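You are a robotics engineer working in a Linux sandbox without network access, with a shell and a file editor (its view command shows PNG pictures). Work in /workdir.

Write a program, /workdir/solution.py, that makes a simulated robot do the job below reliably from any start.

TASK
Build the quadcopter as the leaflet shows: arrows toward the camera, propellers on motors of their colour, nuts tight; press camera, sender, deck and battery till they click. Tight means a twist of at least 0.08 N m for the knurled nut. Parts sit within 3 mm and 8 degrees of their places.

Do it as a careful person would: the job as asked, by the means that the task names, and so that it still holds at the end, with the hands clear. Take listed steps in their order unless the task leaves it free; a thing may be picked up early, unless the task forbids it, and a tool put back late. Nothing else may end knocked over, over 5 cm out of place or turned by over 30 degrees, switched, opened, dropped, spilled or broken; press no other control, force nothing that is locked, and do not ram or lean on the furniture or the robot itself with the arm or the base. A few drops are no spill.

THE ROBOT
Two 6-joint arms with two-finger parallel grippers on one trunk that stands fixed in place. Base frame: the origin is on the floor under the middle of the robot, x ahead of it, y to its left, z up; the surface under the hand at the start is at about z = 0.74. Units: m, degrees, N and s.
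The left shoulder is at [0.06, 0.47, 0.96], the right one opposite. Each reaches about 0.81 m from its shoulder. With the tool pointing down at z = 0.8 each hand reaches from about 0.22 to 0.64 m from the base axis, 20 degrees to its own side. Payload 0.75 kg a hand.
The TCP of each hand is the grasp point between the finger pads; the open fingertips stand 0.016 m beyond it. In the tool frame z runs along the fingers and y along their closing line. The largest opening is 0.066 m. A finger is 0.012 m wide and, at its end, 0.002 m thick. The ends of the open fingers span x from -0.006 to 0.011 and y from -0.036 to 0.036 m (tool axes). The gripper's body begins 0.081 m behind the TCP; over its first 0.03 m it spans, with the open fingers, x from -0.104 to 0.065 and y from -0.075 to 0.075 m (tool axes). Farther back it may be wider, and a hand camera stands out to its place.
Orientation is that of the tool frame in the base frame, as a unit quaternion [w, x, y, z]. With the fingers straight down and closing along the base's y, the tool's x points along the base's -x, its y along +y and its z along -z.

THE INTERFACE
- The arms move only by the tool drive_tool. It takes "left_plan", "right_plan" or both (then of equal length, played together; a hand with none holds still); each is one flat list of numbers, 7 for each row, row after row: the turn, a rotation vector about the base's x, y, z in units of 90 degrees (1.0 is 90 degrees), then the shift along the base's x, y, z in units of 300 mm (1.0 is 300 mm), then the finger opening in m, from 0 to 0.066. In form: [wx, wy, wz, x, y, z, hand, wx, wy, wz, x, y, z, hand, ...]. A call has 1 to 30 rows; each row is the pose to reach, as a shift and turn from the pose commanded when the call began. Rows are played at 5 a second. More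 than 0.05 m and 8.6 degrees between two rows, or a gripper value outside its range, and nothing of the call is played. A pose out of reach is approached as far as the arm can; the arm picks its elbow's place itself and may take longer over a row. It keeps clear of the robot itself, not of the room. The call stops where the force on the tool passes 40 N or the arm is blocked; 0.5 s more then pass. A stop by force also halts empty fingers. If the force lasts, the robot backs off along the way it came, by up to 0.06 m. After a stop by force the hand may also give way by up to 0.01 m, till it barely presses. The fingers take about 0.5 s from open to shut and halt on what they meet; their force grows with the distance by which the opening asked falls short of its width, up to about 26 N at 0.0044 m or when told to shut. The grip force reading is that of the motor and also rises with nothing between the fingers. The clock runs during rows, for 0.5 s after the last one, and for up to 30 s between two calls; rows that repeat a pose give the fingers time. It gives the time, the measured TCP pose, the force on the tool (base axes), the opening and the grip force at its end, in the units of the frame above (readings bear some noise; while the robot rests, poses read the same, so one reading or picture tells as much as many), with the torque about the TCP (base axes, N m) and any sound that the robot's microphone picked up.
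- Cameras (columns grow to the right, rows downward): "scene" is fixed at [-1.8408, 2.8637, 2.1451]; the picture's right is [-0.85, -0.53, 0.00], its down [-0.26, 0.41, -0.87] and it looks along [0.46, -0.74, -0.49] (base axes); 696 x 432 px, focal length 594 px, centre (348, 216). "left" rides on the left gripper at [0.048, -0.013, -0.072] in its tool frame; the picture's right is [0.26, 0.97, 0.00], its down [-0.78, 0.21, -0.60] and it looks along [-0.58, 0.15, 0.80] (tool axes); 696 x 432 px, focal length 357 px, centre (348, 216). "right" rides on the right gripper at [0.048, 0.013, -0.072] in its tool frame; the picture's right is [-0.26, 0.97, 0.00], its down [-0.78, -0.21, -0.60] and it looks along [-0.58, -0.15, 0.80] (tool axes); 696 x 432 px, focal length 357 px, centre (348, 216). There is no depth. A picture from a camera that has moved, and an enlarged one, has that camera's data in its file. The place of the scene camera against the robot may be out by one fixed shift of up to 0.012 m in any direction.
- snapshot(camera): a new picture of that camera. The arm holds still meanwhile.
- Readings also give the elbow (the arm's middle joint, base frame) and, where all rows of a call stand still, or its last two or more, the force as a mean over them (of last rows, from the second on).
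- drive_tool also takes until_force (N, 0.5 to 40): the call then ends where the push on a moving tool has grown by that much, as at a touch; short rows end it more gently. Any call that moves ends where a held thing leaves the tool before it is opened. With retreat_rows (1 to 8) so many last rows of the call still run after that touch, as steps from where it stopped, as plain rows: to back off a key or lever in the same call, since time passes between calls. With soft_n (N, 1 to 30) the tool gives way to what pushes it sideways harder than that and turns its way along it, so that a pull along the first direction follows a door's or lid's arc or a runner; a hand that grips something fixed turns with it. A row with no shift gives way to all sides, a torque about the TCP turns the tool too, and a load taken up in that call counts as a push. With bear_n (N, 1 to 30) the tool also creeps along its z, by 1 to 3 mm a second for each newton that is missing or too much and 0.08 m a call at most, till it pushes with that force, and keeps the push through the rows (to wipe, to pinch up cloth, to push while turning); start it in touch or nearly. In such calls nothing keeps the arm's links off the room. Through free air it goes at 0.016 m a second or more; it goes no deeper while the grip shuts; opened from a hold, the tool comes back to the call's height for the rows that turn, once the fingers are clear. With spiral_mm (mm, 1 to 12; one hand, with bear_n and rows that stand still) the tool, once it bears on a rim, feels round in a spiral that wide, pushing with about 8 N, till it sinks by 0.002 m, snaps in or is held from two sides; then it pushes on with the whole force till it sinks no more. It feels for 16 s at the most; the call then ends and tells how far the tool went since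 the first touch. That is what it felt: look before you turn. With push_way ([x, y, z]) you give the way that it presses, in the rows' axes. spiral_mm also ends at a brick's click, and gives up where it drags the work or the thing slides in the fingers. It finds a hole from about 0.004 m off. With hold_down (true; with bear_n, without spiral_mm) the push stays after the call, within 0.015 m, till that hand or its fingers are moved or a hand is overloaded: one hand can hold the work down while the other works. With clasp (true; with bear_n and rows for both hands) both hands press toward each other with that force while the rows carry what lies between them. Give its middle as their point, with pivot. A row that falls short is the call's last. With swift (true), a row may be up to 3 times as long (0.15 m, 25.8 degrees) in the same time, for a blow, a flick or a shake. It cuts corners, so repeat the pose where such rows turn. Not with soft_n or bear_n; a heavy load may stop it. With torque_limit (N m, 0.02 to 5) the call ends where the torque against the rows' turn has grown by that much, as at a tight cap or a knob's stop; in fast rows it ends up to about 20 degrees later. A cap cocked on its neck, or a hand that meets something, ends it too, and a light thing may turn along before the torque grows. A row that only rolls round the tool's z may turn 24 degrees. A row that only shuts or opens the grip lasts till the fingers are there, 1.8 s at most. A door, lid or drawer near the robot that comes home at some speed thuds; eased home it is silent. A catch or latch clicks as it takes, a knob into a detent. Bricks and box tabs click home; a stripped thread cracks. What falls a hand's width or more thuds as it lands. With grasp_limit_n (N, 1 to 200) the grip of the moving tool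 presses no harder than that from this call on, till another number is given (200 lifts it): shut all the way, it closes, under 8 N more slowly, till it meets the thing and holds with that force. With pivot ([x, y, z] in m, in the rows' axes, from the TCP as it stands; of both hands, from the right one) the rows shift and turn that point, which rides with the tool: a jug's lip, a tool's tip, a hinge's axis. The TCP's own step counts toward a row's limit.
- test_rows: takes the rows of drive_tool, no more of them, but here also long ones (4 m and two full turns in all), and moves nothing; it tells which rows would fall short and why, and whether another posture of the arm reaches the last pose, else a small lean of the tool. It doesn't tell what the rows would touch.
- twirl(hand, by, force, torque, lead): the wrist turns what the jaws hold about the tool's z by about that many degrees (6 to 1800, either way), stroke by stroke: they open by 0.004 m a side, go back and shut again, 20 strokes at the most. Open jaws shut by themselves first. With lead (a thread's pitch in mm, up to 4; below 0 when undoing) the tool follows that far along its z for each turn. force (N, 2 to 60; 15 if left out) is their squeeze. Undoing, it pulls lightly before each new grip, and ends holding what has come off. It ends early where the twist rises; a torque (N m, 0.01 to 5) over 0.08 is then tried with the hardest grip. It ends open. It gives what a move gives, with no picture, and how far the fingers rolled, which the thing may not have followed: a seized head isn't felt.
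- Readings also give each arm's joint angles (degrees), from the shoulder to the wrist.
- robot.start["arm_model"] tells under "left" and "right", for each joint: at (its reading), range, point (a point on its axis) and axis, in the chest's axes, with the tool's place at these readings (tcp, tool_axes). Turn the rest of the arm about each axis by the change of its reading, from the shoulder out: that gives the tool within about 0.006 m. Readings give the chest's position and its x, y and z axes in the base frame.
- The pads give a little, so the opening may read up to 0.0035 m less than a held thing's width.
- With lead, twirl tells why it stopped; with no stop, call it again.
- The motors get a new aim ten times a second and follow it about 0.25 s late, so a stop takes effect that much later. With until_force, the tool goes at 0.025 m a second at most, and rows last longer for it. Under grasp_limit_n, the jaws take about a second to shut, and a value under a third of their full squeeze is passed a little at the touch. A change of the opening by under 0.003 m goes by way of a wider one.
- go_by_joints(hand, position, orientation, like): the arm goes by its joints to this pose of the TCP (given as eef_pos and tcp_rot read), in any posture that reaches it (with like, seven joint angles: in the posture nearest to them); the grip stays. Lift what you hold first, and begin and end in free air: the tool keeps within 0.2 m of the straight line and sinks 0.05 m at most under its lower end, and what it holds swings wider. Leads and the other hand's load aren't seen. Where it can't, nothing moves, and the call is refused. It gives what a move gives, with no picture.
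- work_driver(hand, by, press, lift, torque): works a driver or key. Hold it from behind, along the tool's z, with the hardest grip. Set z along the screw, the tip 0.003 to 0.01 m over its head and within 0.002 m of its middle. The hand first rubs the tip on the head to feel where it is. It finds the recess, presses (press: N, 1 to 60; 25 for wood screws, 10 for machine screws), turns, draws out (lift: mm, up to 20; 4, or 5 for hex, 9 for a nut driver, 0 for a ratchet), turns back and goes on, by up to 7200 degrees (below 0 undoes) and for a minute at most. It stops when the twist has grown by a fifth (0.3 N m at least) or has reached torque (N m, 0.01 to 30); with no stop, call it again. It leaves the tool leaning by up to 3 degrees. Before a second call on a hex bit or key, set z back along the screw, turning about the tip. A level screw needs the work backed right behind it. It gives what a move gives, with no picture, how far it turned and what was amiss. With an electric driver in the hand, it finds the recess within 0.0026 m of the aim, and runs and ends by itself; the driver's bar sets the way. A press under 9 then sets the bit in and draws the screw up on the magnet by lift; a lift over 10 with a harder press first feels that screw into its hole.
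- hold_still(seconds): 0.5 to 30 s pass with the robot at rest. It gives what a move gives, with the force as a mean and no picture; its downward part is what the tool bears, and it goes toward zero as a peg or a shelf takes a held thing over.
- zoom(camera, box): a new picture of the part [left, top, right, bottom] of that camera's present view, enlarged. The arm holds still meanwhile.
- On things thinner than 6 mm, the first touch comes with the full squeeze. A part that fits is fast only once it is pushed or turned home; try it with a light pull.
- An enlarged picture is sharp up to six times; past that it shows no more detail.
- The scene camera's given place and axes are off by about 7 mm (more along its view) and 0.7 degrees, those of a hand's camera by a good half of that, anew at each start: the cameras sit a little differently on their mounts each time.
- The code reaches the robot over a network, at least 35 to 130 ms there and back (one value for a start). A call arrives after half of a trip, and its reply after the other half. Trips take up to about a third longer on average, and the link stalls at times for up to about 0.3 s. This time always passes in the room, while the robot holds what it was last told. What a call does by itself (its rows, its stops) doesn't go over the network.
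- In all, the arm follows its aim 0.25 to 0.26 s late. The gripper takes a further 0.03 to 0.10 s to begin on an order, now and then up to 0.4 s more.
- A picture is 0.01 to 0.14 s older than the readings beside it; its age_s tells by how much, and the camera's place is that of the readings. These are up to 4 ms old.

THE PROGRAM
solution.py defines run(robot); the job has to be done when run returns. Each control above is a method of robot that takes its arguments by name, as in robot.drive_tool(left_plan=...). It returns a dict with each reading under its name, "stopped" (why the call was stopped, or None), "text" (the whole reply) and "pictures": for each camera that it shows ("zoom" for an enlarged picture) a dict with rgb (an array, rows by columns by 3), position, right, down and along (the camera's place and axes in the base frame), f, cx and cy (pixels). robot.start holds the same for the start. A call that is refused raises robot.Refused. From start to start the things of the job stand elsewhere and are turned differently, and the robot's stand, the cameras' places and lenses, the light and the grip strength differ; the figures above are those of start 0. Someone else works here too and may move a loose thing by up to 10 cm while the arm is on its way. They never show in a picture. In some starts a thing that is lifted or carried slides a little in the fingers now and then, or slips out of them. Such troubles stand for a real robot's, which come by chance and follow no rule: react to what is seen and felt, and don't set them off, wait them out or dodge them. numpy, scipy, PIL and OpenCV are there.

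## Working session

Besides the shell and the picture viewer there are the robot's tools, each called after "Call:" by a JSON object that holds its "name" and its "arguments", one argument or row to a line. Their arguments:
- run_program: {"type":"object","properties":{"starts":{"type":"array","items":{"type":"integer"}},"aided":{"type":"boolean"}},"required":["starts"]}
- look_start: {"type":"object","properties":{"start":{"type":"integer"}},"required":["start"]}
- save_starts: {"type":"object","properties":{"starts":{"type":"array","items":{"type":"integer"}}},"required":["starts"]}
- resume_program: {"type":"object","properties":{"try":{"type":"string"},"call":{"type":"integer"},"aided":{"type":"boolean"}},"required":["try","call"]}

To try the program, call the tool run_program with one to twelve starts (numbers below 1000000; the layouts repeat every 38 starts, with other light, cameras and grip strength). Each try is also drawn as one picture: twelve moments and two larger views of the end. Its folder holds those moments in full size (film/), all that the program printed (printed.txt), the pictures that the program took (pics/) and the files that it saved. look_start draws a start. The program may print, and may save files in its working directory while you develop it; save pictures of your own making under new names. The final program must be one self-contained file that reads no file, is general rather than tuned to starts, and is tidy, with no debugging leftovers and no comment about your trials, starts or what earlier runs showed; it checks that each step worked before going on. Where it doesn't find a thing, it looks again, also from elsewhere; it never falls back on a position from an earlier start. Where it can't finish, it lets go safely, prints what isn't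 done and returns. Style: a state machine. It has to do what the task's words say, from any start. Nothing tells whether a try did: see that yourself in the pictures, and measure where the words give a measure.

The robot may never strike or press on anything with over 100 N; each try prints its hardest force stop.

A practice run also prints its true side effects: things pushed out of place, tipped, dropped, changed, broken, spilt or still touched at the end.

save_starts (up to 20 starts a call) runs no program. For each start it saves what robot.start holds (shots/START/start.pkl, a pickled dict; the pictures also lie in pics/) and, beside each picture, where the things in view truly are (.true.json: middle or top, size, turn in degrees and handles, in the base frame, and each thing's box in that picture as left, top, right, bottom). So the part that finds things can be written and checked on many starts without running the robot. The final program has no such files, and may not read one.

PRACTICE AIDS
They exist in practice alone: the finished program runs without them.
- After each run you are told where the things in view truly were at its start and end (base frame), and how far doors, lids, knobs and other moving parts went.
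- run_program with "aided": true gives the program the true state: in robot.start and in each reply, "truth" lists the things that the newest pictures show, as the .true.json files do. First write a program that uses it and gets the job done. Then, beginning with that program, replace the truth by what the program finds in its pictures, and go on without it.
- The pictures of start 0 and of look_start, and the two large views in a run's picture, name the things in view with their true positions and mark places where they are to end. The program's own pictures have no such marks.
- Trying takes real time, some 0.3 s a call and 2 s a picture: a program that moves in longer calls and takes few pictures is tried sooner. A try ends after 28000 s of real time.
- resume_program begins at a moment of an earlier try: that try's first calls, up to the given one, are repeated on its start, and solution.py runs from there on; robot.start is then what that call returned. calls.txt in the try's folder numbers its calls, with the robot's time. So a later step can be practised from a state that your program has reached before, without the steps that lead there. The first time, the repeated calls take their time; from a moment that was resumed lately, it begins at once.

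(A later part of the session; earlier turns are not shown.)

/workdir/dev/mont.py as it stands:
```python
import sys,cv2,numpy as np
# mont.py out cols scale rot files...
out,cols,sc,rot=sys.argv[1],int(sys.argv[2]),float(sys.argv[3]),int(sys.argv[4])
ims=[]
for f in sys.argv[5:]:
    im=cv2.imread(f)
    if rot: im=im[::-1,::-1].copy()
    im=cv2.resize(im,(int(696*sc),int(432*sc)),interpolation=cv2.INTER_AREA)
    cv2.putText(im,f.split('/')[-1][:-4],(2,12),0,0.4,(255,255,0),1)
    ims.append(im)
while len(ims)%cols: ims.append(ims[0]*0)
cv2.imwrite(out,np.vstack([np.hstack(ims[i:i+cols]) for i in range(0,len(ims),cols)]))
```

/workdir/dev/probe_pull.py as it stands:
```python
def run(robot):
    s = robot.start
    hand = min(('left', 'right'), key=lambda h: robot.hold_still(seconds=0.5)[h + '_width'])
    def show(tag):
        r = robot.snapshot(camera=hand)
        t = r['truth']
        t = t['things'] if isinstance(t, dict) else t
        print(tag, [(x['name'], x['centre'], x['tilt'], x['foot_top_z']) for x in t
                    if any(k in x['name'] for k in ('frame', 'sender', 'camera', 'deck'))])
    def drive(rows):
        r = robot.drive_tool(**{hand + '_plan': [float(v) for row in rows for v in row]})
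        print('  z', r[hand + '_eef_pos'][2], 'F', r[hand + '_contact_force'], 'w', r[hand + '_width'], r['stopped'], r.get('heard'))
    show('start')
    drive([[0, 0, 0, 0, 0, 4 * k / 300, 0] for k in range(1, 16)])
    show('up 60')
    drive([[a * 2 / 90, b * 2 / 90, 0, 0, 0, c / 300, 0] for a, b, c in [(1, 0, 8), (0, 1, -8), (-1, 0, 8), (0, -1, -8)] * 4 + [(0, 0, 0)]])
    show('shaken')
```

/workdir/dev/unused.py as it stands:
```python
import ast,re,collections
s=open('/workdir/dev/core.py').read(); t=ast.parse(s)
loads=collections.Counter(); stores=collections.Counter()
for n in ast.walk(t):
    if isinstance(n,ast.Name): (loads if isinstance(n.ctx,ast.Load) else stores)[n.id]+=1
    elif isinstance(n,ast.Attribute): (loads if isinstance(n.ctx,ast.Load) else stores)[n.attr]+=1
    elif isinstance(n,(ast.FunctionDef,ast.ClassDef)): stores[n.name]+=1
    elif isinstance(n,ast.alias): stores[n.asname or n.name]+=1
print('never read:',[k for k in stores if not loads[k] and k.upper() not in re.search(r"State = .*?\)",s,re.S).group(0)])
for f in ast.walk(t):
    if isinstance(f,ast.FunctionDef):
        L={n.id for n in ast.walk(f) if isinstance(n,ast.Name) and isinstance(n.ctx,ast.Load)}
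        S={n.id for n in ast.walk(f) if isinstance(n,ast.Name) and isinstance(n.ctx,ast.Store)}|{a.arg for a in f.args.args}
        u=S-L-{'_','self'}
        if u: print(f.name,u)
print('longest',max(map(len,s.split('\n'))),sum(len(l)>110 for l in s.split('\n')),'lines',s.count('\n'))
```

Call:
{"name": "resume_program", "arguments": {
  "try": "042_start227",
  "call": 226,
  "aided": true
}}

```text
start 227: the program ran to its end; ended at 275 s after 7 calls; force stops 0; side effects: quad camera is still touched; picture: runs/044_start227/film.png
truly, at the start (base frame, m): quadcopter frame middle [0.443, -0.066, 0.763], turned -45.0 degrees; red power board middle [0.36, 0.165, 0.754], turned 0.0 degrees; orange stack spacer middle [0.43, 0.165, 0.753], turned -90.0 degrees; blue flight board middle [0.5, 0.165, 0.754], turned -90.0 degrees; purple standoff middle [0.423, 0.286, 0.758], turned -5.0 degrees; purple standoff middle [0.57, 0.099, 0.754], turned -39.0 degrees; purple standoff middle [0.275, 0.157, 0.754], turned -143.0 degrees; purple standoff middle [0.461, 0.262, 0.758], turned 139.0 degrees; blue propeller middle [0.351, -0.393, 0.756], turned -85.0 degrees; green propeller middle [0.483, -0.395, 0.756], turned -96.0 degrees; blue propeller middle [0.549, -0.395, 0.756], turned -87.0 degrees; green propeller middle [0.417, -0.394, 0.756], turned -98.0 degrees; white flight camera middle [0.291, 0.119, 0.75], turned 19.0 degrees; top deck middle [0.51, 0.31, 0.757], turned -90.0 degrees; yellow flight battery middle [0.52, 0.235, 0.759], turned -90.0 degrees; knurled nut middle [0.612, -0.204, 0.746], turned -95.0 degrees
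truly, at the end (base frame, m): quadcopter frame middle [0.382, -0.024, 0.803], turned -1.0 degrees; red power board middle [0.382, -0.028, 0.795], turned -1.0 degrees; orange stack spacer middle [0.382, -0.025, 0.8], turned 179.0 degrees; blue flight board middle [0.382, -0.023, 0.804], turned -1.0 degrees; purple standoff middle [0.423, 0.286, 0.758], turned -5.0 degrees; purple standoff middle [0.57, 0.099, 0.754], turned -39.0 degrees; purple standoff middle [0.275, 0.157, 0.754], turned -143.0 degrees; purple standoff middle [0.461, 0.262, 0.758], turned 139.0 degrees; white flight camera middle [0.381, -0.086, 0.834], turned -1.0 degrees; top deck middle [0.51, 0.31, 0.757], turned -90.0 degrees; yellow flight battery middle [0.52, 0.235, 0.759], turned -90.0 degrees; knurled nut middle [0.341, -0.275, 0.75], turned -158.0 degrees; knurled nut middle [0.38, -0.259, 0.75], turned 135.0 degrees; grey propeller tray middle [0.45, -0.369, 0.749], turned -91.0 degrees; grey electronics tray middle [0.455, 0.235, 0.747], turned -90.0 degrees; quadcopter leaflet middle [0.757, -0.067, 0.873], turned -89.0 degrees
start [('quadcopter frame', [0.379, -0.014, 0.765], 1, [0.74, 0.791]), ('white flight camera', [0.378, -0.083, 0.765], 1, [0.754, 0.775]), ('top deck', [0.51, 0.31, 0.757], 0, [0.751, 0.763])]
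  z 0.8425 F [0.4, 1.8, -5.4] w 0.0178 None None
up 60 [('quadcopter frame', [0.379, -0.018, 0.81], 12, [0.766, 0.853]), ('white flight camera', [0.378, -0.086, 0.822], 12, [0.809, 0.834]), ('top deck', [0.51, 0.31, 0.757], 0, [0.751, 0.763])]
  z 0.8544 F [-1.8, -0.7, -2.8] w 0.0179 None None
shaken [('quadcopter frame', [0.382, -0.024, 0.803], 28, [0.737, 0.87]), ('white flight camera', [0.381, -0.086, 0.834], 28, [0.819, 0.849]), ('top deck', [0.51, 0.31, 0.757], 0, [0.751, 0.763])]
```

Call:
{"name": "resume_program", "arguments": {
  "try": "042_start229",
  "call": 464,
  "aided": true
}}

```text
start 229: the program ran to its end; ended at 532 s after 7 calls; force stops 0; side effects: quad deck is still touched; picture: runs/045_start229/film.png
truly, at the start (base frame, m): quadcopter frame middle [0.378, -0.119, 0.763], turned -95.0 degrees; red power board middle [0.36, 0.115, 0.754], turned 0.0 degrees; orange stack spacer middle [0.43, 0.115, 0.753], turned -90.0 degrees; blue flight board middle [0.5, 0.115, 0.754], turned -90.0 degrees; purple standoff middle [0.279, 0.207, 0.754], turned 54.0 degrees; purple standoff middle [0.425, 0.064, 0.758], turned 77.0 degrees; purple standoff middle [0.316, 0.111, 0.758], turned -157.0 degrees; purple standoff middle [0.41, 0.382, 0.754], turned 63.0 degrees; blue propeller middle [0.374, -0.451, 0.756], turned -77.0 degrees; green propeller middle [0.505, -0.436, 0.756], turned -88.0 degrees; blue propeller middle [0.57, -0.428, 0.756], turned -79.0 degrees; green propeller middle [0.439, -0.443, 0.756], turned -90.0 degrees; white flight camera middle [0.292, 0.018, 0.75], turned 27.0 degrees; silver video sender middle [0.413, 0.328, 0.762], turned 4.0 degrees; top deck middle [0.564, -0.013, 0.746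], turned -51.0 degrees; yellow flight battery middle [0.496, 0.185, 0.759], turned -61.0 degrees
truly, at the end (base frame, m): quadcopter frame middle [0.396, -0.084, 0.83], turned 20.0 degrees; red power board middle [0.397, -0.085, 0.82], turned 20.0 degrees; orange stack spacer middle [0.396, -0.085, 0.826], turned 111.0 degrees; blue flight board middle [0.396, -0.085, 0.831], turned 20.0 degrees; purple standoff middle [0.396, -0.035, 0.826], turned -97.0 degrees; purple standoff middle [0.428, -0.121, 0.837], turned 69.0 degrees; purple standoff middle [0.396, -0.133, 0.837], turned -176.0 degrees; purple standoff middle [0.364, -0.047, 0.826], turned -34.0 degrees; white flight camera middle [0.42, -0.149, 0.836], turned 20.0 degrees; silver video sender middle [0.373, -0.024, 0.831], turned 21.0 degrees; top deck middle [0.395, -0.082, 0.851], turned 20.0 degrees; yellow flight battery middle [0.496, 0.185, 0.759], turned -61.0 degrees; grey electronics tray middle [0.455, 0.185, 0.747], turned -90.0 degrees; quadcopter leaflet middle [0.75, -0.092, 0.873], turned -91.0 degrees; grey propeller tray middle [0.469, -0.415, 0.749], turned -83.0 degrees; teal junior t-shirt middle [0.666, 0.449, 0.778], its own corners (two of the hem, then the upper outer ends) [[0.659, 0.426, 0.773], [0.692, 0.447, 0.746], [0.607, 0.473, 0.745], [0.762, 0.51, 0.745]], the middle of its top edge [0.681, 0.519, 0.746], 17% lying open
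start [('quadcopter frame', [0.395, -0.083, 0.769], 1, [0.744, 0.794]), ('white flight camera', [0.418, -0.148, 0.767], 1, [0.757, 0.777]), ('silver video sender', [0.373, -0.023, 0.778], 1, [0.756, 0.8]), ('top deck', [0.395, -0.083, 0.791], 1, [0.784, 0.797])]
  z 0.8599 F [1.5, 1.9, -7.0] w 0.0427 None None
up 60 [('quadcopter frame', [0.395, -0.083, 0.827], 1, [0.801, 0.852]), ('white flight camera', [0.419, -0.147, 0.825], 1, [0.815, 0.835]), ('silver video sender', [0.373, -0.022, 0.836], 1, [0.814, 0.858]), ('top deck', [0.395, -0.082, 0.849], 1, [0.842, 0.855])]
  z 0.8661 F [-2.2, -1.2, -4.9] w 0.0427 None None
shaken [('quadcopter frame', [0.396, -0.084, 0.83], 7, [0.794, 0.865]), ('white flight camera', [0.42, -0.149, 0.836], 7, [0.824, 0.847]), ('silver video sender', [0.373, -0.024, 0.831], 7, [0.809, 0.854]), ('top deck', [0.395, -0.082, 0.851], 7, [0.839, 0.864])]
```

```bash
cd /workdir; cp solution.py dev/probe_pull.py; cp old/solution_042.py solution.py
```

```text
(no output)
```

```bash
cd /workdir; cmp solution.py runs/042_start235/solution.py && echo "identical to the tested file"; grep -n "^import\|^from" solution.py; echo "-- file access / debug:"; grep -n -i "open(\|imwrite\|imread\|pickle\|np\.load\|np\.save\|truth\|debug\|TODO\|trial\|earlier run\|start [0-9]\|sleep" solution.py | head; echo "-- prints:"; grep -n "print(" solution.py | cut -c1-150; echo "-- comments:"; grep -n "#" solution.py | grep -v -- "-----" | head; head -30 solution.py; cd dev; python unused.py 2>&1 | head
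```

```text
identical to the tested file
6:import contextlib
7:import copy
8:import enum
9:import functools
10:import itertools
11:from collections import namedtuple
13:import cv2
14:import numpy as np
15:from scipy.spatial import ConvexHull, cKDTree
16:from scipy.spatial.transform import Rotation
-- file access / debug:
-- prints:
2206:                print(f'{state.name}: {trouble}')
2210:        print('Not done: ' + ', '.join(left) if left else 'The quadcopter is built.')
2479:        print(f'There is no way to fit the {steps[0].kind.name} as things lie.')
2667:            print(f'The {move.thing.kind.name}', 'holds against a pull.' if move.step.done else 'has clicked.')
2764:                    print(f'A nut is tight at {twist:.2f} N m.')
-- comments:
1108:TOP_ONLY = {WHITE: 0.9, YELLOW: 0.5}  # how far a colour shows on a part's top face alone
1408:TUB = 70  # the height of the tub, and of anything else that is not of the kit
2212:    # ---- helpers
2264:    # ---- looking closely
2398:    # ---- looking around
2493:    # ---- picking up
2577:    # ---- fitting
2711:    # ---- screwing
2772:    # ---- ending
"""Builds the quadcopter of the leaflet with two soft arms and their hand cameras.

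Lengths are in mm and poses are 4 x 4 matrices in the base frame. Every part has its origin in
the middle of its underside, z up and its front toward -y.
"""
import contextlib
import copy
import enum
import functools
import itertools
from collections import namedtuple

import cv2
import numpy as np
from scipy.spatial import ConvexHull, cKDTree
from scipy.spatial.transform import Rotation

cv2.setNumThreads(1)

# ---------------------------------------------------------------------------- geometry

TABLE = 740.0
UP = np.array([0.0, 0.0, 1.0])


def unit(v):
    v = np.asarray(v, float)
    return v / (np.linalg.norm(v, axis=-1, keepdims=True) + 1e-12)


never read: []
edges {'eye'}
longest 119 25 lines 2833
```

View /workdir/runs/042_start229/film.png

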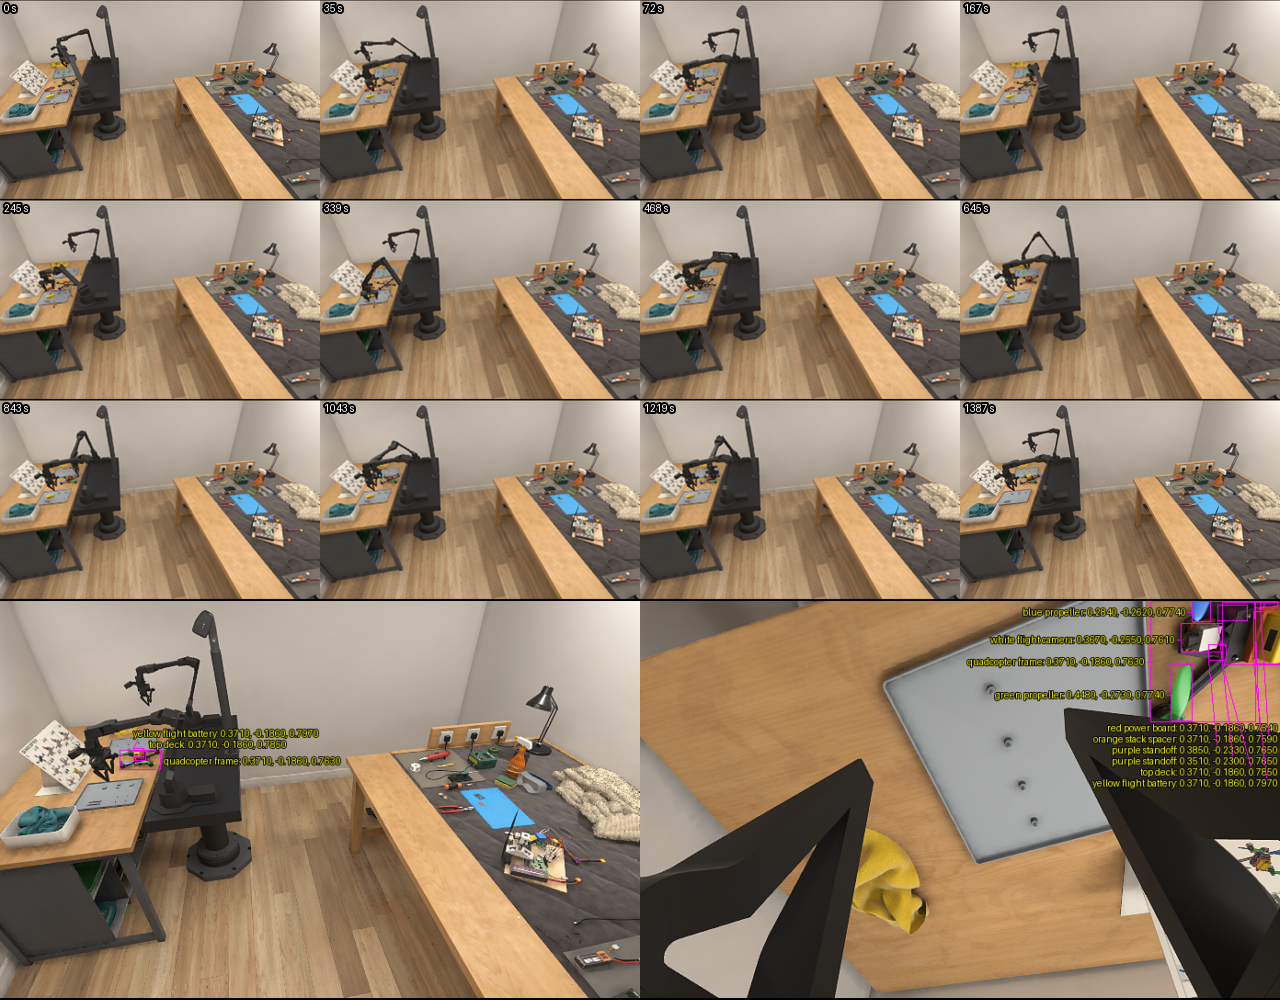

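```bash
cd /workdir/runs/042_start227; F=$(ls pics/*.png | sort -t/ -k2 -n | tail -4); python /workdir/dev/mont.py /tmp/m227.png 2 1.0 0 $F
```

```text
(no output)
```

View /tmp/m227.png

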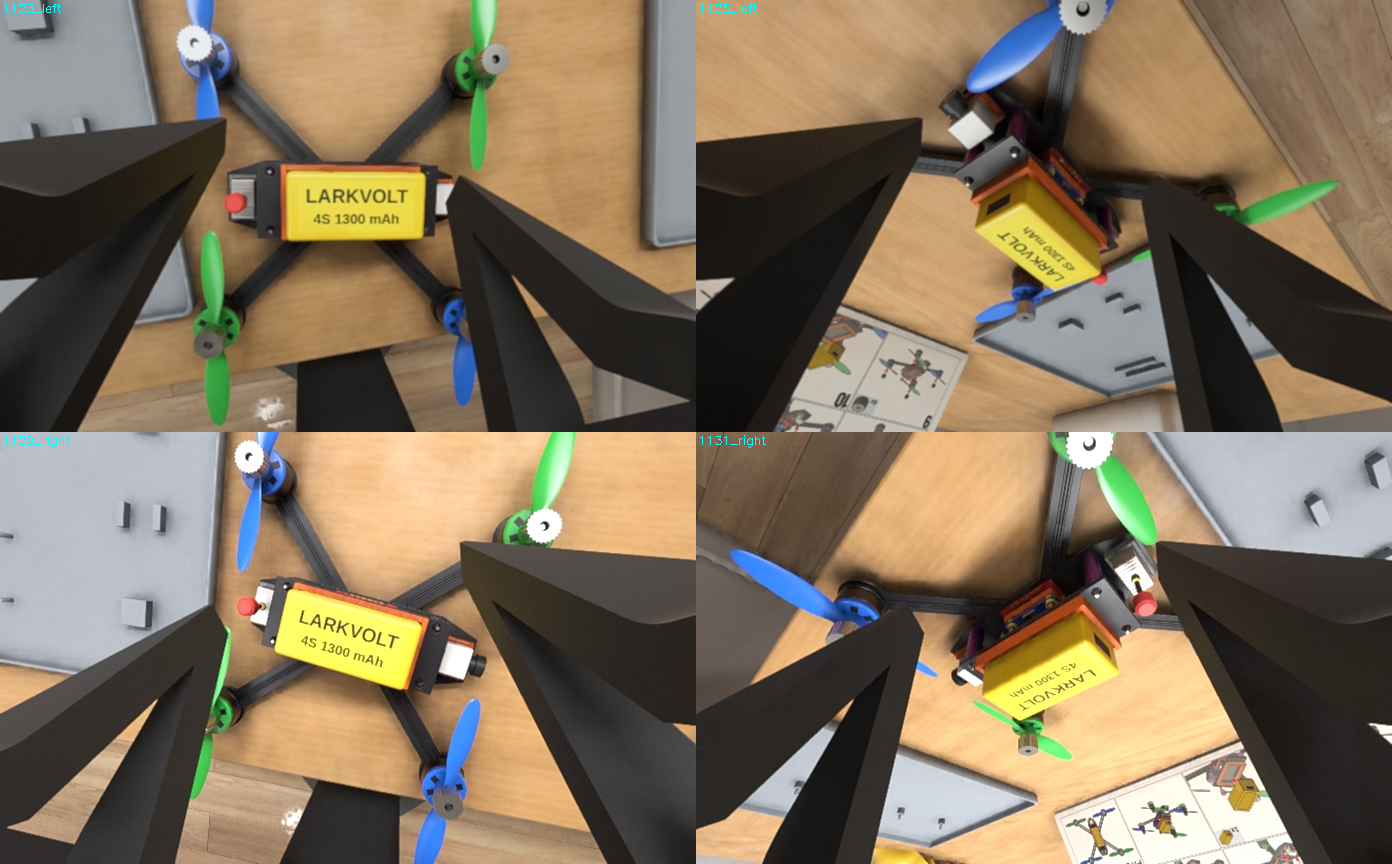

